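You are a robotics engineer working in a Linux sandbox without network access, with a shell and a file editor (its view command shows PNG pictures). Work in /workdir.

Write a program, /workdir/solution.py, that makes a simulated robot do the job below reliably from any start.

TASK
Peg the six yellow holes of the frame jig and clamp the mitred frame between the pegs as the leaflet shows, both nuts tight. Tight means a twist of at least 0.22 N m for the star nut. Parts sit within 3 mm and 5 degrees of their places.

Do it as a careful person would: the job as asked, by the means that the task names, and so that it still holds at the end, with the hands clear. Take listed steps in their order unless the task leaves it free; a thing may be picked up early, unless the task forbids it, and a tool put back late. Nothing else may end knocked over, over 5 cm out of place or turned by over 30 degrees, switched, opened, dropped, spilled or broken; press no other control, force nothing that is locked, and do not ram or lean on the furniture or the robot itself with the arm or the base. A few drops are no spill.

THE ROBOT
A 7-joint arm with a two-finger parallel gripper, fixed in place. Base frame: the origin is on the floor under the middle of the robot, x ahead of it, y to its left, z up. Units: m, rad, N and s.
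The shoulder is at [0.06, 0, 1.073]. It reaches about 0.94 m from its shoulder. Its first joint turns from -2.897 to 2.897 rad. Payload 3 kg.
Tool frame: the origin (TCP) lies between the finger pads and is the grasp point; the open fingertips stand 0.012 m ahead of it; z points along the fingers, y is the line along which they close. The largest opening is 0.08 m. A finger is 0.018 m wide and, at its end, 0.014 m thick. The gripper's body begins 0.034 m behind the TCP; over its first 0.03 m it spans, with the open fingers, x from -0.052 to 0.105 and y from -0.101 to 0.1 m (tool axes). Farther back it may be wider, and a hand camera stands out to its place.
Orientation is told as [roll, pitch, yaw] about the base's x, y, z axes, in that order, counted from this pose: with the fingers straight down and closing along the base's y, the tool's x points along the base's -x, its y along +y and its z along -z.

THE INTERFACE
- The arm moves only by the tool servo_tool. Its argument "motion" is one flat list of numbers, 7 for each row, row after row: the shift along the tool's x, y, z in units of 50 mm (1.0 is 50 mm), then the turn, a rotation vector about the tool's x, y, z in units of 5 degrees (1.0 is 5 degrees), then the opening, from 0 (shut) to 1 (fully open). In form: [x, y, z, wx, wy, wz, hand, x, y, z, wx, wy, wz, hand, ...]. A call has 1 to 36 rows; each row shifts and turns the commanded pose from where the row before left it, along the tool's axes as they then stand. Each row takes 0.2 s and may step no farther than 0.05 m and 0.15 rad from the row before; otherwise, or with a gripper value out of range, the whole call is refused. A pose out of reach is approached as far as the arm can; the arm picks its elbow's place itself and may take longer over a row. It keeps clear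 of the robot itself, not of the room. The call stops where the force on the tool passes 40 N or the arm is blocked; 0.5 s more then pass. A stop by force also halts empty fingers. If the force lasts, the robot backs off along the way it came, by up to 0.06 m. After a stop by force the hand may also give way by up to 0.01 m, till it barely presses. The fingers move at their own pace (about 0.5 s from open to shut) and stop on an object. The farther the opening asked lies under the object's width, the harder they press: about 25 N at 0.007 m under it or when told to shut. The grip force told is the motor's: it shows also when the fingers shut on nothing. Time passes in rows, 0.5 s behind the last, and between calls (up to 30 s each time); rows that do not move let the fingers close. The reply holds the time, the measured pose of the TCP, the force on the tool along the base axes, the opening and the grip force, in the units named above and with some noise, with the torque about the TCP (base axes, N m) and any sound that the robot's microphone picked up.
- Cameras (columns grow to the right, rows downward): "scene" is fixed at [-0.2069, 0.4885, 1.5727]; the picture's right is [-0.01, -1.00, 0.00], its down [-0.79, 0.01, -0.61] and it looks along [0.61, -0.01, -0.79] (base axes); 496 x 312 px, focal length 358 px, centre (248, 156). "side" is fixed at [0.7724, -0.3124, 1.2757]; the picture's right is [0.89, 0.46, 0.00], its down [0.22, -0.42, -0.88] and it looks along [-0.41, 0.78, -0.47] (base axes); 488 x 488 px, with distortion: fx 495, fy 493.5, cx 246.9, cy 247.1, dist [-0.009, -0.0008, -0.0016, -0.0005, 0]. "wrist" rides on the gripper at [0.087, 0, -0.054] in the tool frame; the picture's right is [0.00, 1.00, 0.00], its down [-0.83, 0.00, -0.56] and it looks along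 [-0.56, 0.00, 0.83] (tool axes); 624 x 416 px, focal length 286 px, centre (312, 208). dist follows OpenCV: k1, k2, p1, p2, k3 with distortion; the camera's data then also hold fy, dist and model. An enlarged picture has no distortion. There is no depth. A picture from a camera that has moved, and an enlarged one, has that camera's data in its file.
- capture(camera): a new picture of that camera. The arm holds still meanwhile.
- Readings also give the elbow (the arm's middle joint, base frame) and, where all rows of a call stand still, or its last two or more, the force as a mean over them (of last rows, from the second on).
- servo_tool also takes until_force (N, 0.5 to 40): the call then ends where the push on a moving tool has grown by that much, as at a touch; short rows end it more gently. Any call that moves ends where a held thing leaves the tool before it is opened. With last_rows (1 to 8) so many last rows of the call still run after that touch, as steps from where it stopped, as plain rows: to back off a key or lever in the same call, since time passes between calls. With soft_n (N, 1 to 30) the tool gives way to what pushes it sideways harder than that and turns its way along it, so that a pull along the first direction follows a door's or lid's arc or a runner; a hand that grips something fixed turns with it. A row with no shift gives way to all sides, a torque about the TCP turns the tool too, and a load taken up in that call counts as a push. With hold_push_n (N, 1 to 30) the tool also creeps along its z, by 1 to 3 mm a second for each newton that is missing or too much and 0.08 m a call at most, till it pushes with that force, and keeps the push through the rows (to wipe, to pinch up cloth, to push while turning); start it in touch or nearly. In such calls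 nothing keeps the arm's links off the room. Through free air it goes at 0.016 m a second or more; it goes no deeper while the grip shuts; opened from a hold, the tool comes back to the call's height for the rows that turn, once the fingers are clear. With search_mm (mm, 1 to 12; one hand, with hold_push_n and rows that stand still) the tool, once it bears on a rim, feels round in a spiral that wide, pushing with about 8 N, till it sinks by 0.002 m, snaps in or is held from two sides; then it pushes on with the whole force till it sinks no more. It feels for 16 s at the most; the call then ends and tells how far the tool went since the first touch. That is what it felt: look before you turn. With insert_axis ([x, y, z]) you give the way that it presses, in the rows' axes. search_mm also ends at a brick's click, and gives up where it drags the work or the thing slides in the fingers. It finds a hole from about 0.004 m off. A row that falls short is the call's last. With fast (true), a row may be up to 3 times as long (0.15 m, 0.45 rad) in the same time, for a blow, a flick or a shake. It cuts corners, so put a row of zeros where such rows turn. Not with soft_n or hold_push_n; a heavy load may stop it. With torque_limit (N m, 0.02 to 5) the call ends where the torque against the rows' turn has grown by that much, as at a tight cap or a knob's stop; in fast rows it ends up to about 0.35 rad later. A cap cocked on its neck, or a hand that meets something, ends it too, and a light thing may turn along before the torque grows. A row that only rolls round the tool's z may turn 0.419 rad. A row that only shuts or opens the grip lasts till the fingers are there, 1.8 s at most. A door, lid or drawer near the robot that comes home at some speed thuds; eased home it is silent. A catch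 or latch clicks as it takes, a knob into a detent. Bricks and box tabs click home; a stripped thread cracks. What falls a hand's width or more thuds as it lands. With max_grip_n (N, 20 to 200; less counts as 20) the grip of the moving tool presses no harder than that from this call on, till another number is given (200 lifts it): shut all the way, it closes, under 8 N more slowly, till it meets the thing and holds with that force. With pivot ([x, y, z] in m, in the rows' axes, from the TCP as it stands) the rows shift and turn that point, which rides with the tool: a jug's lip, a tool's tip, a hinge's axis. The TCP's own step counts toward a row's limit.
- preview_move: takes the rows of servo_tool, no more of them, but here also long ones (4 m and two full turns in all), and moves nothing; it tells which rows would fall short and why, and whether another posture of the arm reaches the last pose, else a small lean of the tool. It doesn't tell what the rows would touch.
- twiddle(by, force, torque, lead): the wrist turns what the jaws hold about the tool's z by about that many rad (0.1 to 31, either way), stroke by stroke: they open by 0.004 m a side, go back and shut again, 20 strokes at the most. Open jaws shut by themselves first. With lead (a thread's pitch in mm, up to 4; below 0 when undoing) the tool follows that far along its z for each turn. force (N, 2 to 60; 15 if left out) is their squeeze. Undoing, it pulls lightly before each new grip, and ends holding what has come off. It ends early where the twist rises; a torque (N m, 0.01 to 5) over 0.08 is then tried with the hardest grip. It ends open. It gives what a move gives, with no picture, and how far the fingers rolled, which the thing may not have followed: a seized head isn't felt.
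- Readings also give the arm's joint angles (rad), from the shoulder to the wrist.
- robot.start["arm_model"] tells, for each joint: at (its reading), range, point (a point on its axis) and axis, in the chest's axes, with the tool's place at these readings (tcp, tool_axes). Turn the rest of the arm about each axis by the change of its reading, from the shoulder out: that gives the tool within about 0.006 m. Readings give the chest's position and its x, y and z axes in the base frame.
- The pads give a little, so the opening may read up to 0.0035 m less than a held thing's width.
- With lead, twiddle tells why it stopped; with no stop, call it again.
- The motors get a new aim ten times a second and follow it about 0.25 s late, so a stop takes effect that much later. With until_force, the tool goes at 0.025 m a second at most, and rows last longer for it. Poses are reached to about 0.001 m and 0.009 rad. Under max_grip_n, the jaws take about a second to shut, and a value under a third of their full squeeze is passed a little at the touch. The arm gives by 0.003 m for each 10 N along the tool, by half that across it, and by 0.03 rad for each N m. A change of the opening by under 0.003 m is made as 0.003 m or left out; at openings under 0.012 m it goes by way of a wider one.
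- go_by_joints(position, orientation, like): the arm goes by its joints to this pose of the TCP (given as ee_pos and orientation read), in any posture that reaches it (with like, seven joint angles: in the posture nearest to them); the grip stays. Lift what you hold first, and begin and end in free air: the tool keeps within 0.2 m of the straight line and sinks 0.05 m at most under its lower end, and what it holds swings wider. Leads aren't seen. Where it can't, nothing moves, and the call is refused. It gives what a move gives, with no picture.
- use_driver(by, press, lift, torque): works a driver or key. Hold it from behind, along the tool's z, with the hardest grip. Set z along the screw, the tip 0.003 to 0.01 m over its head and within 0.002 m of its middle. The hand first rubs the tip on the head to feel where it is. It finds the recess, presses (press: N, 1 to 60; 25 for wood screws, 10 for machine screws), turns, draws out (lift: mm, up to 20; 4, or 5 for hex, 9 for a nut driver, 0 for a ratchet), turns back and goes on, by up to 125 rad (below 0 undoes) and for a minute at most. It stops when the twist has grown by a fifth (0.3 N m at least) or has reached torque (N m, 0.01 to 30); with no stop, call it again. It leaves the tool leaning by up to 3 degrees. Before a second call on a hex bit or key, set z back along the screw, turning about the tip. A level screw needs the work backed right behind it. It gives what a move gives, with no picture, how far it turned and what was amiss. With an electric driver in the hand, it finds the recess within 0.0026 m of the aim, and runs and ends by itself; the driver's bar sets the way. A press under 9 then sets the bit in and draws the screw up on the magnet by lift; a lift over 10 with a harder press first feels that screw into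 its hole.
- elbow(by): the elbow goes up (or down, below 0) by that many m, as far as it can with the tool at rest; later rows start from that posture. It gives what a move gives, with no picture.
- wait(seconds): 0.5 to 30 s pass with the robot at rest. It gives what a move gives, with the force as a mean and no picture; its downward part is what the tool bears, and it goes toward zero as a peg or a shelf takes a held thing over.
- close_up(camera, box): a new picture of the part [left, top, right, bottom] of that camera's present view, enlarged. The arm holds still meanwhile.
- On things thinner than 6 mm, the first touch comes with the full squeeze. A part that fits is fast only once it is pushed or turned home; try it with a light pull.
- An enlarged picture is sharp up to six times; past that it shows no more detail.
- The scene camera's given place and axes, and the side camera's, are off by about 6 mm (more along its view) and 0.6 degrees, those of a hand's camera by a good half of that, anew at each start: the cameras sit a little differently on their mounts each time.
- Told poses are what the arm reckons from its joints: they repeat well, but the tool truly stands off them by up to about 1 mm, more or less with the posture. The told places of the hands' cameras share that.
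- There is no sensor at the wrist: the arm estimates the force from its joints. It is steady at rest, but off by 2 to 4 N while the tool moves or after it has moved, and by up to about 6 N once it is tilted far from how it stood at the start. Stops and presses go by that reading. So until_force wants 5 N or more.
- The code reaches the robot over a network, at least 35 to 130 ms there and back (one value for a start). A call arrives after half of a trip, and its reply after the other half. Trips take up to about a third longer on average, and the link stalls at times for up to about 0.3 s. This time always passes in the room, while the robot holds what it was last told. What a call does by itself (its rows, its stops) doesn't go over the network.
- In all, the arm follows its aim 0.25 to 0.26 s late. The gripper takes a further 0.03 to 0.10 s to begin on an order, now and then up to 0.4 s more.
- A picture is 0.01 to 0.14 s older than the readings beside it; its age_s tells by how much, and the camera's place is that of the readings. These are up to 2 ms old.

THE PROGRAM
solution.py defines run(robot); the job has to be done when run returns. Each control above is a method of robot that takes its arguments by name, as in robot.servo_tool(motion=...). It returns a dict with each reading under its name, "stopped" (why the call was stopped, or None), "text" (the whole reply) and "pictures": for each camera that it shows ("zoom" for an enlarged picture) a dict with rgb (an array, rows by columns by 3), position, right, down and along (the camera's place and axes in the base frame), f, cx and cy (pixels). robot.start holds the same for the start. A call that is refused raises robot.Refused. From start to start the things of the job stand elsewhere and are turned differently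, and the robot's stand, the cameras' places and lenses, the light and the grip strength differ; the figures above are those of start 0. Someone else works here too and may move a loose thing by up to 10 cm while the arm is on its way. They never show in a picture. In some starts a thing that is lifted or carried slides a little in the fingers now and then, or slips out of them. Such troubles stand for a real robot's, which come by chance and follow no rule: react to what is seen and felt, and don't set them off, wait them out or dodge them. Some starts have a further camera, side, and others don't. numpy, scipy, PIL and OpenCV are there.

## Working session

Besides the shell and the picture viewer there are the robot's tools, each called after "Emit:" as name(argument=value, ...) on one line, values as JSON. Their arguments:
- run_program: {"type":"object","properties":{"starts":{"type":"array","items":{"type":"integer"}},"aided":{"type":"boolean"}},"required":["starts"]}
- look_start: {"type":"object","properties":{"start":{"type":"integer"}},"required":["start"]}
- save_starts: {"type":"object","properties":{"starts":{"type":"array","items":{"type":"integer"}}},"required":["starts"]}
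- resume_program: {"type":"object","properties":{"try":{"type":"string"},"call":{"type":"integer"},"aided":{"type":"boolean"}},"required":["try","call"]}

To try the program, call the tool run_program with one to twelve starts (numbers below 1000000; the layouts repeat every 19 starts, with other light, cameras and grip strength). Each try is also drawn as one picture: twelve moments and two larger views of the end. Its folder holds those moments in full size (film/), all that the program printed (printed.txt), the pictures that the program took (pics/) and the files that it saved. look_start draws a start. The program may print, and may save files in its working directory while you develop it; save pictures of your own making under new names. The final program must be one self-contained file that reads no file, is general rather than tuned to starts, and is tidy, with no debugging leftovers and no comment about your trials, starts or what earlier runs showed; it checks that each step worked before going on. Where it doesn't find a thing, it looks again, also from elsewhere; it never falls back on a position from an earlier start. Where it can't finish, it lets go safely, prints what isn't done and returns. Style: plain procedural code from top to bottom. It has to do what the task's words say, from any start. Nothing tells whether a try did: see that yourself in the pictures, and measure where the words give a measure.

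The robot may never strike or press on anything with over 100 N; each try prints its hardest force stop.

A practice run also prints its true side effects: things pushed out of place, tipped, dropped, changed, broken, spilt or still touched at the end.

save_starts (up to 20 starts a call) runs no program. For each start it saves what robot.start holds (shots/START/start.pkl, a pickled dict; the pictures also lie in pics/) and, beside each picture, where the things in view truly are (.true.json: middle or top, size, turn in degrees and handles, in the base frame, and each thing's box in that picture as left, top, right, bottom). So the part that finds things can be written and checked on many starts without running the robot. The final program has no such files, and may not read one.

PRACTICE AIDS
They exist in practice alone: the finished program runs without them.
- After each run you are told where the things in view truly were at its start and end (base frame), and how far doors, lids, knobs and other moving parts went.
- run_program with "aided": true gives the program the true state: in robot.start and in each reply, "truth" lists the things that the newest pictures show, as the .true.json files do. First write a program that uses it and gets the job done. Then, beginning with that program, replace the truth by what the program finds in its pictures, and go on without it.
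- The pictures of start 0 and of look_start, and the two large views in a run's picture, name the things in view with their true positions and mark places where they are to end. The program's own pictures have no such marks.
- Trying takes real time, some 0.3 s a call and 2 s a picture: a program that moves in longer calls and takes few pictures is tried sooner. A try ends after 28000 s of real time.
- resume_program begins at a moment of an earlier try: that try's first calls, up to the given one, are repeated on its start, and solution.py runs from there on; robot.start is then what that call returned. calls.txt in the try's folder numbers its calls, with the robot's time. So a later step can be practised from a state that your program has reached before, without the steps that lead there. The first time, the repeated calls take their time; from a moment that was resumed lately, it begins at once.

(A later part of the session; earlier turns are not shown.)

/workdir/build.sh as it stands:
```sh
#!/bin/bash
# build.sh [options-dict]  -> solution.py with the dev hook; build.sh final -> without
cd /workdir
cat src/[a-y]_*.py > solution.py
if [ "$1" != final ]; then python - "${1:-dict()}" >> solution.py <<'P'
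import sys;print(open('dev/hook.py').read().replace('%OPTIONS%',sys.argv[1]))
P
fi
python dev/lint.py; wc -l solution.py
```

Emit:
run_program(starts=[1010,1011,1012,1013,1014,1015,1016,1017,1018,1019])

```text
start 1010: the program ran to its end; ended at 801 s after 297 calls; force stops 0; side effects: none; picture: runs/060_start1010/film.png
truly, at the start (base frame, m): locating peg middle [0.262, 0.453, 0.772], turned -45.0 degrees; locating peg middle [0.296, 0.486, 0.772], turned -45.0 degrees; locating peg middle [0.33, 0.52, 0.772], turned -45.0 degrees; locating peg middle [0.363, 0.554, 0.772], turned -45.0 degrees; locating peg middle [0.397, 0.588, 0.772], turned -45.0 degrees; locating peg middle [0.431, 0.622, 0.772], turned -45.0 degrees; long mitred tube middle [0.371, 0.645, 0.75], turned 48.0 degrees; long mitred tube middle [0.241, 0.657, 0.75], turned -134.0 degrees; short mitred tube middle [0.337, 0.355, 0.75], turned -22.0 degrees; short mitred tube middle [0.228, 0.536, 0.75], turned 14.0 degrees; clamp bridge middle [0.685, 0.485, 0.748], turned -135.0 degrees; clamp bridge middle [0.487, 0.224, 0.748], turned 45.0 degrees; star nut middle [0.636, 0.28, 0.751], turned -34.0 degrees; star nut middle [0.749, 0.383, 0.751], turned 46.0 degrees; grill rod middle [0.159, 0.619, 0.76], turned 45.0 degrees; grill rod middle [0.131, 0.647, 0.76], turned 45.0 degrees
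truly, at the end (base frame, m): locating peg middle [0.552, 0.325, 0.788], turned -44.0 degrees; locating peg middle [0.481, 0.325, 0.788], turned -44.0 degrees; locating peg middle [0.516, 0.502, 0.788], turned -45.0 degrees; locating peg middle [0.587, 0.432, 0.788], turned -45.0 degrees; locating peg middle [0.445, 0.502, 0.788], turned -45.0 degrees; locating peg middle [0.41, 0.396, 0.788], turned -45.0 degrees; long mitred tube middle [0.536, 0.451, 0.79], turned 135.0 degrees; long mitred tube middle [0.462, 0.377, 0.79], turned -45.0 degrees; short mitred tube middle [0.443, 0.468, 0.79], turned -135.0 degrees; short mitred tube middle [0.554, 0.359, 0.79], turned 45.0 degrees; clamp bridge middle [0.527, 0.386, 0.808], turned -45.0 degrees; clamp bridge middle [0.471, 0.441, 0.808], turned 135.0 degrees; star nut middle [0.47, 0.442, 0.827], turned -76.0 degrees; star nut middle [0.527, 0.385, 0.827], turned -26.0 degrees; leaflet middle [0.771, 0.631, 0.873], turned -51.0 degrees; pointed upright middle [0.695, 0.115, 0.752], turned -45.0 degrees
truly, parts that move: left fixture clamp lever turns from 0 (shut) to 98 (open) degrees: 98 at the start, 98 to 98 on the way, 98 at the end; left fixture clamp plunger slides from -1 (shut) to 14 (open) mm: 12.1 at the start, 12.1 to 12.1 on the way, 12.1 at the end
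The frame is clamped in the jig and both nuts are tight.

start 1011: the program ran to its end; ended at 776 s after 269 calls; force stops 0; side effects: none; picture: runs/060_start1011/film.png
truly, at the start (base frame, m): locating peg middle [0.226, 0.417, 0.772], turned -45.0 degrees; locating peg middle [0.26, 0.451, 0.772], turned -45.0 degrees; locating peg middle [0.294, 0.485, 0.772], turned -45.0 degrees; locating peg middle [0.328, 0.519, 0.772], turned -45.0 degrees; locating peg middle [0.362, 0.553, 0.772], turned -45.0 degrees; locating peg middle [0.396, 0.587, 0.772], turned -45.0 degrees; long mitred tube middle [0.563, 0.541, 0.75], turned 135.0 degrees; long mitred tube middle [0.269, 0.618, 0.75], turned -122.0 degrees; short mitred tube middle [0.297, 0.321, 0.75], turned -81.0 degrees; short mitred tube middle [0.185, 0.517, 0.75], turned 140.0 degrees; clamp bridge middle [0.584, 0.147, 0.748], turned 14.0 degrees; clamp bridge middle [0.496, 0.188, 0.748], turned -44.0 degrees; star nut middle [0.636, 0.406, 0.751], turned 47.0 degrees; star nut middle [0.648, 0.281, 0.751], turned -17.0 degrees
truly, at the end (base frame, m): locating peg middle [0.552, 0.396, 0.788], turned -44.0 degrees; locating peg middle [0.375, 0.36, 0.788], turned -44.0 degrees; locating peg middle [0.481, 0.467, 0.788], turned -44.0 degrees; locating peg middle [0.516, 0.29, 0.788], turned -47.0 degrees; locating peg middle [0.41, 0.467, 0.788], turned -45.0 degrees; locating peg middle [0.445, 0.29, 0.788], turned -45.0 degrees; long mitred tube middle [0.499, 0.416, 0.79], turned 135.0 degrees; long mitred tube middle [0.426, 0.341, 0.79], turned -45.0 degrees; short mitred tube middle [0.518, 0.324, 0.79], turned 45.0 degrees; short mitred tube middle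 [0.408, 0.433, 0.79], turned -135.0 degrees; clamp bridge middle [0.435, 0.406, 0.808], turned 135.0 degrees; clamp bridge middle [0.491, 0.35, 0.808], turned -45.0 degrees; star nut middle [0.491, 0.35, 0.827], turned 33.0 degrees; star nut middle [0.435, 0.407, 0.827], turned -91.0 degrees; leaflet middle [0.738, 0.575, 0.873], turned -48.0 degrees; pointed upright middle [0.659, 0.08, 0.752], turned -45.0 degrees
truly, parts that move: left fixture clamp lever turns from 0 (shut) to 98 (open) degrees: 98 at the start, 98 to 98 on the way, 98 at the end; left fixture clamp plunger slides from -1 (shut) to 14 (open) mm: 12.1 at the start, 12.1 to 12.1 on the way, 12.1 at the end
The frame is clamped in the jig and both nuts are tight.

start 1012: the program ran to its end; ended at 778 s after 298 calls; force stops 0; side effects: none; picture: runs/060_start1012/film.png
truly, at the start (base frame, m): locating peg middle [0.297, 0.488, 0.772], turned -45.0 degrees; locating peg middle [0.331, 0.522, 0.772], turned -45.0 degrees; locating peg middle [0.365, 0.556, 0.772], turned -45.0 degrees; locating peg middle [0.399, 0.59, 0.772], turned -45.0 degrees; locating peg middle [0.433, 0.624, 0.772], turned -45.0 degrees; locating peg middle [0.467, 0.658, 0.772], turned -45.0 degrees; long mitred tube middle [0.46, 0.742, 0.75], turned 45.0 degrees; long mitred tube middle [0.392, 0.749, 0.75], turned 56.0 degrees; short mitred tube middle [0.263, 0.53, 0.75], turned 49.0 degrees; short mitred tube middle [0.226, 0.582, 0.75], turned 34.0 degrees; clamp bridge middle [0.504, 0.253, 0.748], turned 50.0 degrees; clamp bridge middle [0.79, 0.399, 0.748], turned -52.0 degrees; star nut middle [0.672, 0.318, 0.751], turned -42.0 degrees; star nut middle [0.764, 0.264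, 0.751], turned 29.0 degrees; grill rod middle [0.194, 0.654, 0.76], turned 45.0 degrees; grill rod middle [0.166, 0.682, 0.76], turned 45.0 degrees
truly, at the end (base frame, m): locating peg middle [0.481, 0.538, 0.788], turned -46.0 degrees; locating peg middle [0.552, 0.537, 0.788], turned -44.0 degrees; locating peg middle [0.587, 0.361, 0.788], turned -46.0 degrees; locating peg middle [0.516, 0.361, 0.788], turned -43.0 degrees; locating peg middle [0.622, 0.467, 0.788], turned -46.0 degrees; locating peg middle [0.445, 0.431, 0.788], turned -45.0 degrees; long mitred tube middle [0.496, 0.412, 0.79], turned -45.0 degrees; long mitred tube middle [0.57, 0.487, 0.79], turned 135.0 degrees; short mitred tube middle [0.479, 0.504, 0.79], turned -135.0 degrees; short mitred tube middle [0.588, 0.395, 0.79], turned 45.0 degrees; clamp bridge middle [0.505, 0.477, 0.808], turned 135.0 degrees; clamp bridge middle [0.562, 0.421, 0.808], turned -45.0 degrees; star nut middle [0.506, 0.477, 0.827], turned -86.0 degrees; star nut middle [0.562, 0.421, 0.827], turned -91.0 degrees; leaflet middle [0.813, 0.638, 0.873], turned -45.0 degrees; pointed upright middle [0.73, 0.15, 0.752], turned -45.0 degrees
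truly, parts that move: left fixture clamp lever turns from 0 (shut) to 98 (open) degrees: 98 at the start, 98 to 98 on the way, 98 at the end; left fixture clamp plunger slides from -1 (shut) to 14 (open) mm: 12.1 at the start, 12.1 to 12.1 on the way, 12.1 at the end
Trying again: the peg slipped out of the fingers.
Trying again: the nut is not where it was.
The frame is clamped in the jig and both nuts are tight.

start 1013: the program ran to its end; ended at 769 s after 279 calls; force stops 1, the hardest at 40 N; side effects: none; picture: runs/060_start1013/film.png
truly, at the start (base frame, m): locating peg middle [0.191, 0.453, 0.772], turned -45.0 degrees; locating peg middle [0.225, 0.486, 0.772], turned -45.0 degrees; locating peg middle [0.259, 0.52, 0.772], turned -45.0 degrees; locating peg middle [0.293, 0.554, 0.772], turned -45.0 degrees; locating peg middle [0.327, 0.588, 0.772], turned -45.0 degrees; locating peg middle [0.361, 0.622, 0.772], turned -45.0 degrees; long mitred tube middle [0.304, 0.651, 0.75], turned 43.0 degrees; long mitred tube middle [0.277, 0.708, 0.75], turned 42.0 degrees; short mitred tube middle [0.28, 0.333, 0.75], turned -39.0 degrees; short mitred tube middle [0.127, 0.562, 0.75], turned 59.0 degrees; clamp bridge middle [0.734, 0.281, 0.748], turned -123.0 degrees; clamp bridge middle [0.382, 0.242, 0.748], turned 79.0 degrees; star nut middle [0.586, 0.286, 0.751], turned -36.0 degrees; star nut middle [0.632, 0.213, 0.751], turned -32.0 degrees; left fixture clamp lever middle [0.712, -0.011, 0.892], turned to 98.0 degrees (shut 0.0, open 98.0); left fixture clamp plunger middle [0.752, 0.006, 0.892], slid to 0.0121 (shut -0.001, open 0.014)
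truly, at the end (base frame, m): locating peg middle [0.481, 0.325, 0.788], turned -44.0 degrees; locating peg middle [0.41, 0.325, 0.788], turned -45.0 degrees; locating peg middle [0.375, 0.502, 0.788], turned -44.0 degrees; locating peg middle [0.446, 0.502, 0.788], turned -44.0 degrees; locating peg middle [0.516, 0.432, 0.788], turned -45.0 degrees; locating peg middle [0.339, 0.396, 0.788], turned -45.0 degrees; long mitred tube middle [0.39, 0.377, 0.79], turned -45.0 degrees; long mitred tube middle [0.465, 0.451, 0.79], turned 135.0 degrees; short mitred tube middle [0.373, 0.469, 0.79], turned -135.0 degrees; short mitred tube middle [0.482, 0.359, 0.79], turned 45.0 degrees; clamp bridge middle [0.4, 0.443, 0.808], turned -45.0 degrees; clamp bridge middle [0.456, 0.385, 0.808], turned 135.0 degrees; star nut middle [0.4, 0.442, 0.827], turned -88.0 degrees; star nut middle [0.456, 0.385, 0.827], turned -32.0 degrees; leaflet middle [0.67, 0.553, 0.873], turned -46.0 degrees
truly, parts that move: left fixture clamp lever turns from 0 (shut) to 98 (open) degrees: 98 at the start, 98 to 98 on the way, 98 at the end; left fixture clamp plunger slides from -1 (shut) to 14 (open) mm: 12.1 at the start, 12.1 to 12.1 on the way, 12.1 at the end
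The frame is clamped in the jig and both nuts are tight.

start 1014: the program ran to its end; ended at 723 s after 263 calls; force stops 1, the hardest at 40 N; side effects: none; picture: runs/060_start1014/film.png
truly, at the start (base frame, m): locating peg middle [0.226, 0.417, 0.772], turned -45.0 degrees; locating peg middle [0.26, 0.451, 0.772], turned -45.0 degrees; locating peg middle [0.294, 0.485, 0.772], turned -45.0 degrees; locating peg middle [0.328, 0.519, 0.772], turned -45.0 degrees; locating peg middle [0.362, 0.553, 0.772], turned -45.0 degrees; locating peg middle [0.396, 0.587, 0.772], turned -45.0 degrees; long mitred tube middle [0.415, 0.695, 0.75], turned 121.0 degrees; long mitred tube middle [0.54, 0.529, 0.75], turned -81.0 degrees; short mitred tube middle [0.189, 0.474, 0.75], turned 54.0 degrees; short mitred tube middle [0.295, 0.305, 0.75], turned -51.0 degrees; clamp bridge middle [0.557, 0.17, 0.748], turned 12.0 degrees; clamp bridge middle [0.407, 0.203, 0.748], turned -8.0 degrees; star nut middle [0.682, 0.312, 0.751], turned -73.0 degrees; star nut middle [0.734, 0.254, 0.751], turned -59.0 degrees; grill rod middle [0.124, 0.583, 0.76], turned 45.0 degrees; grill rod middle [0.095, 0.612, 0.76], turned 45.0 degrees
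truly, at the end (base frame, m): locating peg middle [0.552, 0.396, 0.788], turned -45.0 degrees; locating peg middle [0.516, 0.29, 0.788], turned -46.0 degrees; locating peg middle [0.445, 0.29, 0.788], turned -45.0 degrees; locating peg middle [0.481, 0.467, 0.788], turned -45.0 degrees; locating peg middle [0.375, 0.36, 0.788], turned -45.0 degrees; locating peg middle [0.41, 0.467, 0.788], turned -46.0 degrees; long mitred tube middle [0.5, 0.416, 0.79], turned 135.0 degrees; long mitred tube middle [0.426, 0.341, 0.79], turned -45.0 degrees; short mitred tube middle [0.517, 0.325, 0.79], turned 45.0 degrees; short mitred tube middle [0.408, 0.433, 0.79], turned -135.0 degrees; clamp bridge middle [0.435, 0.406, 0.808], turned -45.0 degrees; clamp bridge middle [0.491, 0.35, 0.808], turned -45.0 degrees; star nut middle [0.491, 0.35, 0.827], turned -88.0 degrees; star nut middle [0.435, 0.407, 0.827], turned -88.0 degrees; leaflet middle [0.728, 0.618, 0.873], turned -43.0 degrees; pointed upright middle [0.659, 0.08, 0.752], turned -45.0 degrees
truly, parts that move: left fixture clamp lever turns from 0 (shut) to 98 (open) degrees: 98 at the start, 98 to 98 on the way, 98 at the end; left fixture clamp plunger slides from -1 (shut) to 14 (open) mm: 12.1 at the start, 12.1 to 12.1 on the way, 12.1 at the end
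The frame is clamped in the jig and both nuts are tight.

start 1015: the program ran to its end; ended at 697 s after 250 calls; force stops 0; side effects: none; picture: runs/060_start1015/film.png
truly, at the start (base frame, m): locating peg middle [0.226, 0.417, 0.772], turned -45.0 degrees; locating peg middle [0.26, 0.451, 0.772], turned -45.0 degrees; locating peg middle [0.294, 0.485, 0.772], turned -45.0 degrees; locating peg middle [0.328, 0.519, 0.772], turned -45.0 degrees; locating peg middle [0.362, 0.553, 0.772], turned -45.0 degrees; locating peg middle [0.396, 0.587, 0.772], turned -45.0 degrees; long mitred tube middle [0.317, 0.603, 0.75], turned 49.0 degrees; long mitred tube middle [0.282, 0.655, 0.75], turned 32.0 degrees; short mitred tube middle [0.172, 0.477, 0.75], turned 51.0 degrees; short mitred tube middle [0.157, 0.542, 0.75], turned -135.0 degrees; clamp bridge middle [0.584, 0.086, 0.748], turned -60.0 degrees; clamp bridge middle [0.548, 0.189, 0.748], turned 5.0 degrees; star nut middle [0.639, 0.267, 0.751], turned -23.0 degrees; star nut middle [0.73, 0.227, 0.751], turned -46.0 degrees; grill rod middle [0.095, 0.612, 0.76], turned 45.0 degrees; grill rod middle [0.124, 0.583, 0.76], turned 45.0 degrees
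truly, at the end (base frame, m): locating peg middle [0.552, 0.396, 0.788], turned -45.0 degrees; locating peg middle [0.41, 0.467, 0.788], turned -44.0 degrees; locating peg middle [0.481, 0.467, 0.788], turned -46.0 degrees; locating peg middle [0.375, 0.36, 0.788], turned -46.0 degrees; locating peg middle [0.516, 0.29, 0.788], turned -45.0 degrees; locating peg middle [0.445, 0.29, 0.788], turned -45.0 degrees; long mitred tube middle [0.5, 0.416, 0.79], turned 135.0 degrees; long mitred tube middle [0.425, 0.342, 0.79], turned -45.0 degrees; short mitred tube middle [0.517, 0.323, 0.79], turned 46.0 degrees; short mitred tube middle [0.409, 0.433, 0.79], turned -135.0 degrees; clamp bridge middle [0.491, 0.35, 0.808], turned -45.0 degrees; clamp bridge middle [0.435, 0.407, 0.808], turned -45.0 degrees; star nut middle [0.435, 0.407, 0.827], turned -90.0 degrees; star nut middle [0.491, 0.35, 0.827], turned -26.0 degrees; leaflet middle [0.606, 0.641, 0.873], turned -51.0 degrees; pointed upright middle [0.659, 0.08, 0.752], turned -45.0 degrees
truly, parts that move: left fixture clamp lever turns from 0 (shut) to 98 (open) degrees: 98 at the start, 98 to 98 on the way, 98 at the end; left fixture clamp plunger slides from -1 (shut) to 14 (open) mm: 12.1 at the start, 12.1 to 12.1 on the way, 12.1 at the end
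The frame is clamped in the jig and both nuts are tight.

start 1016: the program ran to its end; ended at 697 s after 263 calls; force stops 0; side effects: none; picture: runs/060_start1016/film.png
truly, at the start (base frame, m): locating peg middle [0.455, 0.235, 0.772], turned -90.0 degrees; locating peg middle [0.503, 0.235, 0.772], turned -90.0 degrees; locating peg middle [0.551, 0.235, 0.772], turned -90.0 degrees; locating peg middle [0.599, 0.235, 0.772], turned -90.0 degrees; locating peg middle [0.647, 0.235, 0.772], turned -90.0 degrees; locating peg middle [0.695, 0.235, 0.772], turned -90.0 degrees; long mitred tube middle [0.715, 0.295, 0.75], turned -168.0 degrees; long mitred tube middle [0.647, 0.368, 0.75], turned 2.0 degrees; short mitred tube middle [0.487, 0.306, 0.75], turned -13.0 degrees; short mitred tube middle [0.456, 0.106, 0.75], turned -115.0 degrees; clamp bridge middle [0.433, -0.055, 0.748], turned -20.0 degrees; clamp bridge middle [0.546, -0.183, 0.748], turned -168.0 degrees; star nut middle [0.689, -0.116, 0.751], turned 112.0 degrees; star nut middle [0.66, -0.191, 0.751], turned -111.0 degrees; grill rod middle [0.5, 0.425, 0.76], turned 0.0 degrees; grill rod middle [0.5, 0.465, 0.76], turned 0.0 degrees
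truly, at the end (base frame, m): locating peg middle [0.52, 0.09, 0.788], turned -93.0 degrees; locating peg middle [0.67, 0.09, 0.788], turned -90.0 degrees; locating peg middle [0.67, -0.01, 0.788], turned -90.0 degrees; locating peg middle [0.62, 0.14, 0.788], turned -90.0 degrees; locating peg middle [0.57, -0.06, 0.788], turned -90.0 degrees; locating peg middle [0.52, -0.01, 0.788], turned -99.0 degrees; long mitred tube middle [0.542, 0.04, 0.79], turned -90.0 degrees; long mitred tube middle [0.648, 0.04, 0.79], turned 90.0 degrees; short mitred tube middle [0.595, -0.037, 0.79], turned 0.0 degrees; short mitred tube middle [0.595, 0.118, 0.79], turned 180.0 degrees; clamp bridge middle [0.595, 0.0, 0.808], turned -90.0 degrees; clamp bridge middle [0.595, 0.081, 0.808], turned -90.0 degrees; star nut middle [0.595, 0.0, 0.827], turned 47.0 degrees; star nut middle [0.595, 0.08, 0.827], turned -134.0 degrees; leaflet middle [0.893, -0.057, 0.873], turned -103.0 degrees; pointed upright middle [0.522, -0.31, 0.752], turned -90.0 degrees
truly, parts that move: left fixture clamp lever turns from 0 (shut) to 98 (open) degrees: 98 at the start, 98 to 98 on the way, 98 at the end; left fixture clamp plunger slides from -1 (shut) to 14 (open) mm: 12.1 at the start, 12.1 to 12.1 on the way, 12.1 at the end
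The frame is clamped in the jig and both nuts are tight.

start 1017: the program ran to its end; ended at 774 s after 291 calls; force stops 0; side effects: none; picture: runs/060_start1017/film.png
truly, at the start (base frame, m): locating peg middle [0.156, 0.559, 0.772], turned -45.0 degrees; locating peg middle [0.19, 0.593, 0.772], turned -45.0 degrees; locating peg middle [0.223, 0.626, 0.772], turned -45.0 degrees; locating peg middle [0.257, 0.66, 0.772], turned -45.0 degrees; locating peg middle [0.291, 0.694, 0.772], turned -45.0 degrees; locating peg middle [0.325, 0.728, 0.772], turned -45.0 degrees; long mitred tube middle [0.328, 0.825, 0.75], turned 49.0 degrees; long mitred tube middle [0.201, 0.805, 0.75], turned 54.0 degrees; short mitred tube middle [0.147, 0.641, 0.75], turned 51.0 degrees; short mitred tube middle [0.068, 0.664, 0.75], turned 29.0 degrees; clamp bridge middle [0.517, 0.302, 0.748], turned 20.0 degrees; clamp bridge middle [0.582, 0.494, 0.748], turned -140.0 degrees; star nut middle [0.562, 0.429, 0.751], turned -82.0 degrees; star nut middle [0.571, 0.348, 0.751], turned -40.0 degrees; grill rod middle [0.053, 0.725, 0.76], turned 45.0 degrees; grill rod middle [0.025, 0.753, 0.76], turned 45.0 degrees
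truly, at the end (base frame, m): locating peg middle [0.339, 0.608, 0.788], turned -45.0 degrees; locating peg middle [0.304, 0.502, 0.788], turned -44.0 degrees; locating peg middle [0.375, 0.431, 0.788], turned -44.0 degrees; locating peg middle [0.446, 0.431, 0.788], turned -44.0 degrees; locating peg middle [0.481, 0.538, 0.788], turned -45.0 degrees; locating peg middle [0.41, 0.608, 0.788], turned -44.0 degrees; long mitred tube middle [0.355, 0.483, 0.79], turned -45.0 degrees; long mitred tube middle [0.429, 0.557, 0.79], turned 135.0 degrees; short mitred tube middle [0.447, 0.465, 0.79], turned 45.0 degrees; short mitred tube middle [0.337, 0.574, 0.79], turned -135.0 degrees; clamp bridge middle [0.364, 0.548, 0.808], turned 135.0 degrees; clamp bridge middle [0.421, 0.491, 0.808], turned -45.0 degrees; star nut middle [0.421, 0.491, 0.827], turned -145.0 degrees; star nut middle [0.364, 0.548, 0.827], turned -83.0 degrees; leaflet middle [0.62, 0.714, 0.873], turned -60.0 degrees; pointed upright middle [0.589, 0.221, 0.752], turned -45.0 degrees
truly, parts that move: left fixture clamp lever turns from 0 (shut) to 98 (open) degrees: 98 at the start, 98 to 98 on the way, 98 at the end; left fixture clamp plunger slides from -1 (shut) to 14 (open) mm: 12.1 at the start, 12.1 to 12.1 on the way, 12.1 at the end
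The frame is clamped in the jig and both nuts are tight.

start 1018: the program ran to its end; ended at 740 s after 279 calls; force stops 0; side effects: none; picture: runs/060_start1018/film.png
truly, at the start (base frame, m): locating peg middle [0.226, 0.488, 0.772], turned -45.0 degrees; locating peg middle [0.26, 0.522, 0.772], turned -45.0 degrees; locating peg middle [0.294, 0.556, 0.772], turned -45.0 degrees; locating peg middle [0.328, 0.59, 0.772], turned -45.0 degrees; locating peg middle [0.362, 0.624, 0.772], turned -45.0 degrees; locating peg middle [0.396, 0.658, 0.772], turned -45.0 degrees; long mitred tube middle [0.552, 0.577, 0.75], turned -52.0 degrees; long mitred tube middle [0.345, 0.749, 0.75], turned 69.0 degrees; short mitred tube middle [0.269, 0.384, 0.75], turned 152.0 degrees; short mitred tube middle [0.144, 0.56, 0.75], turned 178.0 degrees; clamp bridge middle [0.744, 0.363, 0.748], turned -179.0 degrees; clamp bridge middle [0.418, 0.295, 0.748], turned -128.0 degrees; star nut middle [0.672, 0.454, 0.751], turned -37.0 degrees; star nut middle [0.606, 0.345, 0.751], turned -29.0 degrees
truly, at the end (base frame, m): locating peg middle [0.552, 0.467, 0.788], turned -46.0 degrees; locating peg middle [0.375, 0.431, 0.788], turned -45.0 degrees; locating peg middle [0.446, 0.361, 0.788], turned -45.0 degrees; locating peg middle [0.516, 0.36, 0.788], turned -44.0 degrees; locating peg middle [0.481, 0.538, 0.788], turned -45.0 degrees; locating peg middle [0.41, 0.538, 0.788], turned -45.0 degrees; long mitred tube middle [0.426, 0.412, 0.79], turned -45.0 degrees; long mitred tube middle [0.5, 0.487, 0.79], turned 135.0 degrees; short mitred tube middle [0.409, 0.504, 0.79], turned -135.0 degrees; short mitred tube middle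 [0.518, 0.395, 0.79], turned 45.0 degrees; clamp bridge middle [0.434, 0.477, 0.808], turned 135.0 degrees; clamp bridge middle [0.491, 0.421, 0.808], turned -45.0 degrees; star nut middle [0.435, 0.477, 0.827], turned -84.0 degrees; star nut middle [0.491, 0.421, 0.827], turned -89.0 degrees; leaflet middle [0.657, 0.751, 0.873], turned -42.0 degrees; pointed upright middle [0.659, 0.15, 0.752], turned -45.0 degrees
truly, parts that move: left fixture clamp lever turns from 0 (shut) to 98 (open) degrees: 98 at the start, 98 to 98 on the way, 98 at the end; left fixture clamp plunger slides from -1 (shut) to 14 (open) mm: 12.1 at the start, 12.1 to 12.1 on the way, 12.1 at the end
The frame is clamped in the jig and both nuts are tight.

start 1019: the program ran to its end; ended at 766 s after 312 calls; force stops 0; side effects: none; picture: runs/060_start1019/film.png
truly, at the start (base frame, m): locating peg middle [0.191, 0.523, 0.772], turned -45.0 degrees; locating peg middle [0.225, 0.557, 0.772], turned -45.0 degrees; locating peg middle [0.259, 0.591, 0.772], turned -45.0 degrees; locating peg middle [0.293, 0.625, 0.772], turned -45.0 degrees; locating peg middle [0.327, 0.659, 0.772], turned -45.0 degrees; locating peg middle [0.361, 0.693, 0.772], turned -45.0 degrees; long mitred tube middle [0.273, 0.775, 0.75], turned -103.0 degrees; long mitred tube middle [0.428, 0.704, 0.75], turned -52.0 degrees; short mitred tube middle [0.136, 0.616, 0.75], turned 46.0 degrees; short mitred tube middle [0.095, 0.645, 0.75], turned 43.0 degrees; clamp bridge middle [0.563, 0.287, 0.748], turned 37.0 degrees; clamp bridge middle [0.349, 0.297, 0.748], turned -154.0 degrees; star nut middle [0.625, 0.445, 0.751], turned -50.0 degrees; star nut middle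 [0.629, 0.348, 0.751], turned 152.0 degrees
truly, at the end (base frame, m): locating peg middle [0.375, 0.573, 0.788], turned -34.0 degrees; locating peg middle [0.446, 0.573, 0.788], turned -44.0 degrees; locating peg middle [0.516, 0.502, 0.788], turned -45.0 degrees; locating peg middle [0.339, 0.466, 0.788], turned -46.0 degrees; locating peg middle [0.481, 0.396, 0.788], turned -45.0 degrees; locating peg middle [0.41, 0.396, 0.788], turned -41.0 degrees; long mitred tube middle [0.464, 0.522, 0.79], turned 135.0 degrees; long mitred tube middle [0.391, 0.447, 0.79], turned -45.0 degrees; short mitred tube middle [0.483, 0.431, 0.79], turned 45.0 degrees; short mitred tube middle [0.373, 0.539, 0.79], turned -135.0 degrees; clamp bridge middle [0.399, 0.512, 0.808], turned 135.0 degrees; clamp bridge middle [0.456, 0.456, 0.808], turned 135.0 degrees; star nut middle [0.4, 0.513, 0.827], turned -93.0 degrees; star nut middle [0.456, 0.456, 0.827], turned 90.0 degrees; leaflet middle [0.709, 0.691, 0.873], turned -41.0 degrees
truly, parts that move: left fixture clamp lever turns from 0 (shut) to 98 (open) degrees: 98 at the start, 98 to 98 on the way, 98 at the end; left fixture clamp plunger slides from -1 (shut) to 14 (open) mm: 12.1 at the start, 12.1 to 12.1 on the way, 12.1 at the end
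Trying again: the long tube is not in its place.
The frame is clamped in the jig and both nuts are tight.
```

```bash
cd /workdir; for s in 1013 1014; do echo == $s; ls runs/060_start$s; head -3 runs/060_start$s/calls.txt | cut -c1-250; grep -n -i "force\|stop" runs/060_start$s/calls.txt | grep -v until_force | cut -c1-260 | head -20; done
```

```text
== 1013
calls.txt
film
film.png
pics
printed.txt
solution.py
1 2.3 s servo_tool
2 2.4 s capture
3 4.4 s servo_tool
== 1014
calls.txt
film
film.png
pics
printed.txt
solution.py
1 2.6 s servo_tool
2 2.6 s capture
3 4.7 s servo_tool
```

View /workdir/runs/060_start1013/film.png

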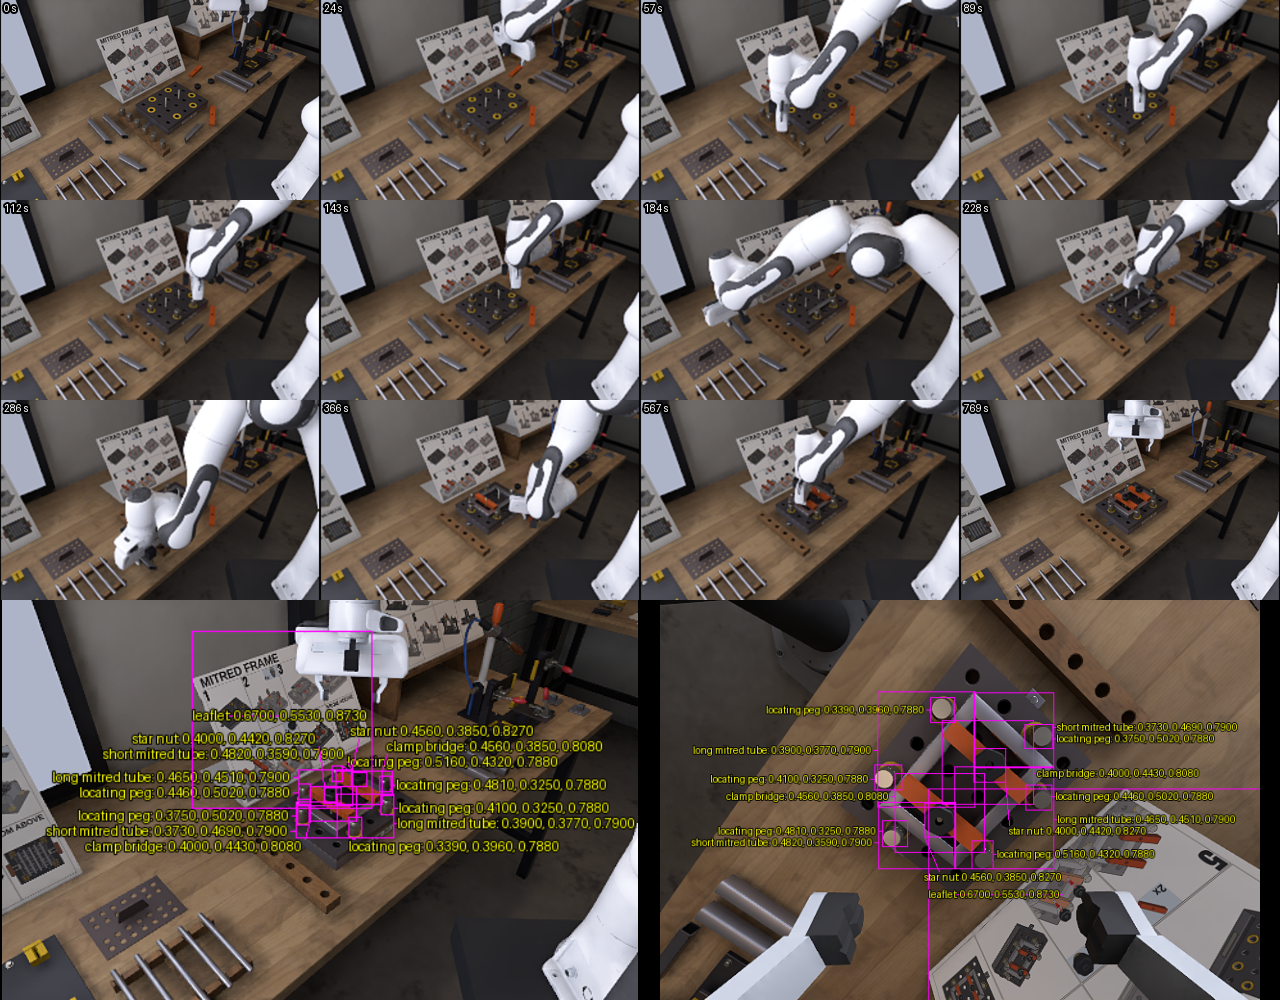

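```bash
cd /workdir; for s in 1010 1011 1012 1013 1014 1015 1016 1017 1018 1019; do echo -n "$s: "; awk '{if($4=="twiddle") printf "#%s %.0fs  ", $1, $2-p; p=$2}' runs/060_start$s/calls.txt; echo; done; cat runs/060_start1013/printed.txt; sed -n 1,80p dev/hook.py
```

```text
1010: #259 64s  #260 63s  #261 36s  #286 64s  #287 63s  #288 36s  
1011: #241 63s  #242 64s  #243 46s  #258 67s  #259 64s  #260 37s  
1012: #259 65s  #260 64s  #261 36s  #287 63s  #288 63s  #289 38s  
1013: #252 65s  #253 62s  #254 35s  #268 63s  #269 62s  #270 44s  
1014: #236 64s  #237 63s  #238 41s  #239 12s  #252 63s  #253 63s  #254 37s  
1015: #223 62s  #224 62s  #225 44s  #239 63s  #240 61s  #241 46s  
1016: #237 66s  #238 64s  #239 45s  #252 65s  #253 63s  #254 35s  
1017: #264 62s  #265 63s  #266 37s  #280 65s  #281 63s  #282 50s  
1018: #251 65s  #252 63s  #253 37s  #267 65s  #268 63s  #269 45s  
1019: #285 62s  #286 61s  #287 36s  #301 64s  #302 61s  #303 33s  
The frame is clamped in the jig and both nuts are tight.


# ================= development hook (not part of the final program)
import pickle, time, sys, copy, traceback, os
DEV = dict(n=0, pic=0, t0=time.time())
DEV.update(%OPTIONS%)
np.set_printoptions(suppress=True, linewidth=250)
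def _log(*a):
    with open('log.txt', 'a') as f: print(f"[{DEV['n']} t{arm.get('reply', {}).get('t', 0):.0f}]", *a, file=f)
def _dump(name, obj):
    with open(name, 'ab') as f: pickle.dump(obj, f)
def _v6(m): return '(' + ' '.join(f'{x + 0:g}' for x in np.r_[m[:3, 3] * 1000, np.degrees(Rotation.from_matrix(m[:3, :3]).as_rotvec())].round(1)) + ')'
class _Robot:
    def __init__(s, robot): s.robot, s.start, s.Refused = robot, robot.start, robot.Refused
    def __getattr__(s, name):
        def call(**kw):
            r = getattr(s.robot, name)(**kw); DEV['n'] += 1
            if r.get('truth') is not None and name == 'capture': DEV['truth'] = r['truth']
            if name != 'capture':
                extra = {k: v for k, v in r.items() if k not in ('t', 'ee_pos', 'orientation', 'contact_force', 'ft_torque', 'opening', 'grip_force', 'joint angles', 'elbow', 'chest position', 'chest axes', 'text', 'pictures', 'truth', 'mean force') and not k.startswith(('joints allow', 'stopped in', 'stops so far')) and v is not None}
                odd = [l for l in r['text'].split('\n') if l.split(':')[0] not in r and not l.startswith('stopped')]
                _log('   ', name[:5], len(kw.get('motion', [])) // 7, {k: v for k, v in kw.items() if k not in ('motion', 'insert_axis')} or '', r['ee_pos'], r['orientation'], 'F', r['contact_force'], 'T', r['ft_torque'], 'o', r['opening'], 'J', np.round(r['joint angles'], 2).tolist(), extra or '', odd or '')
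            return r
        return call
def _state():
    return dict(arm={k: v for k, v in arm.items() if k not in ('robot', 'reply')}, world={k: v for k, v in world.items() if 'survey' not in k})
_capture = capture
def capture(camera='wrist'):
    v = _capture(camera); DEV['pic'] += 1
    s = _state(); s['world'] = {k: x for k, x in s['world'].items() if k not in ('bench', 'clutter', 'leaflets')}
    _dump('views.pkl', dict(n=DEV['n'], tag=[f.name for f in traceback.extract_stack()[-6:-1]], view=dict(v, rgb=cv2.imencode('.png', v['rgb'])[1]), truth=DEV.get('truth'), **s))
    return v
def _wrap(name, before=None, after=None):
    f = globals()[name]
    def g(*a, **k):
        c = before(*a, **k) if before else None
        t = time.process_time(); r = f(*a, **k)
        if after: after(r, c, time.process_time() - t, *a, **k)
        return r
    globals()[name] = g
def _rel(m): return _v6(inverse(world['jig']) @ m)
def _g(G): return _v6(G @ frame([0, 0, 0], FINGERS_DOWN))
def _snap(kind):
    _dump('states.pkl', dict(n=DEV['n'], **_state())); _log('NEXT', kind, f"real {time.time() - DEV['t0']:.0f}")
    if DEV.get('do'): exec(DEV.pop('do'), globals())
    if kind == DEV.get('stop'): raise SystemExit
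    if DEV.get('each'): exec(DEV['each'], dict(globals(), G=globals(), kind=kind))
_wrap('next_step', lambda: _snap(next(filter(free_seats, SHAPES))))
_wrap('fallen_sighting', None, lambda r, c, t, v, k, p, n: _log('FALLEN', k, len(v), round(r[0], 2), _rel(r[1]), round(r[1][2, 2], 2), _true(k, r[1]), f'{t:.0f}s'))
_wrap('judge_fallen', None, lambda r, c, t, *a: DEV.update(merit=round(r[0], 2)))
_wrap('twiddle', None, lambda r, c, t, **k: _log('TWIDDLE', r, arm['opening']))
_wrap('shortcomings', None, lambda r, c, t: _log('FAULTS', r))
_wrap('pick', lambda p, g, o, *a: _log('PICK', p['kind'], _rel(p['frame']), 'grip', _g(g), o))
_wrap('put_down', lambda p, m: _log('PUT', p['kind'], _rel(m)))
_wrap('drag', lambda p, t: _log('STROKE', p['kind'], _rel(p['frame']), _rel(t[0]), _rel(t[-1])))
_wrap('look_again', lambda p: _log('LOOK AGAIN'))
_wrap('review', None, lambda r, c, t, *a: _log('REVIEW missing', [k for k in SHAPES if missing(k)], f'{t:.1f}s'))
_wrap('find_parts', lambda *a: list(world['parts']), lambda r, c, t, *a: len(c) and [_log('FOUND', p['kind'], _rel(p['frame']), round(p['frame'][2, 2], 2), _true(p['kind'], p['frame'])) for p in world['parts'] if not any(p is q for q in c)])
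_wrap('judge', None, lambda r, c, t, *a: DEV.update(merit=round(r[0], 2)))
_wrap('survey', None, lambda r, c, t: _log('SURVEY', _v6(world['jig']), 'mount', _v6(arm['mount']), 'missing', [k for k in SHAPES if missing(k)], f'{t:.1f}s'))
_wrap('survey', None, lambda r, c, t: _dump('first.pkl', [{k: x for k, x in v.items() if k not in ('tints', 'edges', 'grey', 'plain grey', 'orange')} for v in world['first_survey']]))
_wrap('fit_part', None, lambda r, c, t, *a, **k: DEV.setdefault('fits', []).append(round(r[1], 2)))
_wrap('likeness', None, lambda r, c, t, *a: DEV.update(like=np.round(r, 2)))
_wrap('confirm', lambda p, v, *a: p['frame'], lambda r, c, t, p, v, *a: (len(v) == 1 or a) and _log('CONFIRM', p['kind'], len(v), r, _v6(inverse(c) @ p['frame']), DEV['merit'], DEV['like']))
_NAME = {'peg': 'locating peg', 'long tube': 'long mitred tube', 'short tube': 'short mitred tube', 'bridge': 'clamp bridge', 'nut': 'star nut'}
def _true(kind, m, axes=np.eye(4)):
    ts = [t for t in DEV.get('truth') or [] if t['name'] == _NAME[kind]]
    if not ts: return ''
    t = min(ts, key=lambda t: np.linalg.norm(t['centre'] - m[:3, 3]))
    return f"true {(axes[:3, :3].T @ (t['centre'] - m[:3, 3]) * 1000).round(1)} tilt {t['tilt']}"
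def _hold0(p): DEV['fits'] = []; return p['grip']
_wrap('look_at_hold', _hold0, lambda r, c, t, p: _log('HOLD', p['kind'], _v6(c @ inverse(p['grip'])), 'fits', len(DEV['fits']), DEV['fits'][0], max(DEV['fits']), 'jig', _rel(r), 'part', _v6(inverse(r) @ tool_frame(arm['pose']) @ inverse(p['grip'])), _true(p['kind'], tool_frame(arm['pose']) @ inverse(p['grip']), tool_frame(arm['pose']) @ inverse(p['grip']))))
_wrap('fit_resting', None, lambda r, c, t, *a, **k: DEV.update(rest=r))
_wrap('seen_in_seat', None, lambda r, c, t, *a: DEV.update(seen=r))
_wrap('sits_right', None, lambda r, c, t, p, v: _log('CHECK', p['kind'], p['seat'], r, DEV.get('seen') is not None and _v6(inverse(p['frame']) @ DEV['seen']), DEV['fits'][-2:], _true(p['kind'], p['frame'])))
_init = Trouble.__init__
def _trouble(s, *a): _init(s, *a); _log('TROUBLE', *a)
Trouble.__init__ = _trouble
PATIENCE = DEV.get('patience', PATIENCE)
_run = run
```

```bash
cd /workdir; ./build.sh "dict()"; grep -h "stopped" runs/05[0-8]_start*/log.txt 2>/dev/null | grep -o "'stopped': '[^']*'" | sed 's/[0-9.]\+/N/g' | sort | uniq -c | sort -rn | head -12
```

```text
2261 solution.py
     50 'stopped': 'the twist at the wrist rose to the torque asked for'
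     50 'stopped': 'stopped in row N: it sank and bears again, or is held from two sides; the commanded pose is now the measured one'
     27 'stopped': 'stopped in row N: the held thing left the tool; the commanded pose is now the measured one'
      4 'stopped': 'stopped in row N: the force on the tool passed its limit at N N (the readings are from after the stop); the commanded pose is now the measured one'
```

Emit:
run_program(starts=[1013,1014])

```text
start 1013: the program ran to its end; ended at 779 s after 274 calls; force stops 0; side effects: none; picture: runs/061_start1013/film.png
truly, at the start (base frame, m): locating peg middle [0.191, 0.453, 0.772], turned -45.0 degrees; locating peg middle [0.225, 0.486, 0.772], turned -45.0 degrees; locating peg middle [0.259, 0.52, 0.772], turned -45.0 degrees; locating peg middle [0.293, 0.554, 0.772], turned -45.0 degrees; locating peg middle [0.327, 0.588, 0.772], turned -45.0 degrees; locating peg middle [0.361, 0.622, 0.772], turned -45.0 degrees; long mitred tube middle [0.304, 0.651, 0.75], turned 43.0 degrees; long mitred tube middle [0.277, 0.708, 0.75], turned 42.0 degrees; short mitred tube middle [0.28, 0.333, 0.75], turned -39.0 degrees; short mitred tube middle [0.127, 0.562, 0.75], turned 59.0 degrees; clamp bridge middle [0.734, 0.281, 0.748], turned -123.0 degrees; clamp bridge middle [0.382, 0.242, 0.748], turned 79.0 degrees; star nut middle [0.586, 0.286, 0.751], turned -36.0 degrees; star nut middle [0.632, 0.213, 0.751], turned -32.0 degrees; left fixture clamp lever middle [0.712, -0.011, 0.892], turned to 98.0 degrees (shut 0.0, open 98.0); left fixture clamp plunger middle [0.752, 0.006, 0.892], slid to 0.0121 (shut -0.001, open 0.014)
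truly, at the end (base frame, m): locating peg middle [0.375, 0.502, 0.788], turned -45.0 degrees; locating peg middle [0.516, 0.432, 0.788], turned -45.0 degrees; locating peg middle [0.446, 0.502, 0.788], turned -45.0 degrees; locating peg middle [0.481, 0.325, 0.788], turned -45.0 degrees; locating peg middle [0.41, 0.325, 0.788], turned -45.0 degrees; locating peg middle [0.339, 0.396, 0.788], turned -45.0 degrees; long mitred tube middle [0.391, 0.377, 0.79], turned -45.0 degrees; long mitred tube middle [0.465, 0.451, 0.79], turned 135.0 degrees; short mitred tube middle [0.373, 0.469, 0.79], turned -135.0 degrees; short mitred tube middle [0.482, 0.36, 0.79], turned 45.0 degrees; clamp bridge middle [0.4, 0.442, 0.808], turned -45.0 degrees; clamp bridge middle [0.456, 0.386, 0.808], turned -45.0 degrees; star nut middle [0.4, 0.442, 0.827], turned -89.0 degrees; star nut middle [0.456, 0.385, 0.827], turned -41.0 degrees; leaflet middle [0.67, 0.553, 0.873], turned -46.0 degrees
truly, parts that move: left fixture clamp lever turns from 0 (shut) to 98 (open) degrees: 98 at the start, 98 to 98 on the way, 98 at the end; left fixture clamp plunger slides from -1 (shut) to 14 (open) mm: 12.1 at the start, 12.1 to 12.1 on the way, 12.1 at the end
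The frame is clamped in the jig and both nuts are tight.

start 1014: the program ran to its end; ended at 703 s after 259 calls; force stops 0; side effects: none; picture: runs/061_start1014/film.png
truly, at the start (base frame, m): locating peg middle [0.226, 0.417, 0.772], turned -45.0 degrees; locating peg middle [0.26, 0.451, 0.772], turned -45.0 degrees; locating peg middle [0.294, 0.485, 0.772], turned -45.0 degrees; locating peg middle [0.328, 0.519, 0.772], turned -45.0 degrees; locating peg middle [0.362, 0.553, 0.772], turned -45.0 degrees; locating peg middle [0.396, 0.587, 0.772], turned -45.0 degrees; long mitred tube middle [0.415, 0.695, 0.75], turned 121.0 degrees; long mitred tube middle [0.54, 0.529, 0.75], turned -81.0 degrees; short mitred tube middle [0.189, 0.474, 0.75], turned 54.0 degrees; short mitred tube middle [0.295, 0.305, 0.75], turned -51.0 degrees; clamp bridge middle [0.557, 0.17, 0.748], turned 12.0 degrees; clamp bridge middle [0.407, 0.203, 0.748], turned -8.0 degrees; star nut middle [0.682, 0.312, 0.751], turned -73.0 degrees; star nut middle [0.734, 0.254, 0.751], turned -59.0 degrees; grill rod middle [0.124, 0.583, 0.76], turned 45.0 degrees; grill rod middle [0.095, 0.612, 0.76], turned 45.0 degrees
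truly, at the end (base frame, m): locating peg middle [0.552, 0.396, 0.788], turned -45.0 degrees; locating peg middle [0.375, 0.361, 0.788], turned -45.0 degrees; locating peg middle [0.481, 0.467, 0.788], turned -45.0 degrees; locating peg middle [0.445, 0.29, 0.788], turned -45.0 degrees; locating peg middle [0.41, 0.467, 0.788], turned -45.0 degrees; locating peg middle [0.516, 0.29, 0.788], turned -45.0 degrees; long mitred tube middle [0.5, 0.416, 0.79], turned 135.0 degrees; long mitred tube middle [0.426, 0.341, 0.79], turned -45.0 degrees; short mitred tube middle [0.518, 0.324, 0.79], turned 45.0 degrees; short mitred tube middle [0.409, 0.434, 0.79], turned -135.0 degrees; clamp bridge middle [0.435, 0.406, 0.808], turned -45.0 degrees; clamp bridge middle [0.491, 0.35, 0.808], turned -45.0 degrees; star nut middle [0.491, 0.35, 0.827], turned -95.0 degrees; star nut middle [0.435, 0.407, 0.827], turned -87.0 degrees; leaflet middle [0.728, 0.618, 0.873], turned -43.0 degrees; pointed upright middle [0.659, 0.08, 0.752], turned -45.0 degrees
truly, parts that move: left fixture clamp lever turns from 0 (shut) to 98 (open) degrees: 98 at the start, 98 to 98 on the way, 98 at the end; left fixture clamp plunger slides from -1 (shut) to 14 (open) mm: 12.1 at the start, 12.1 to 12.1 on the way, 12.1 at the end
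The frame is clamped in the jig and both nuts are tight.
```

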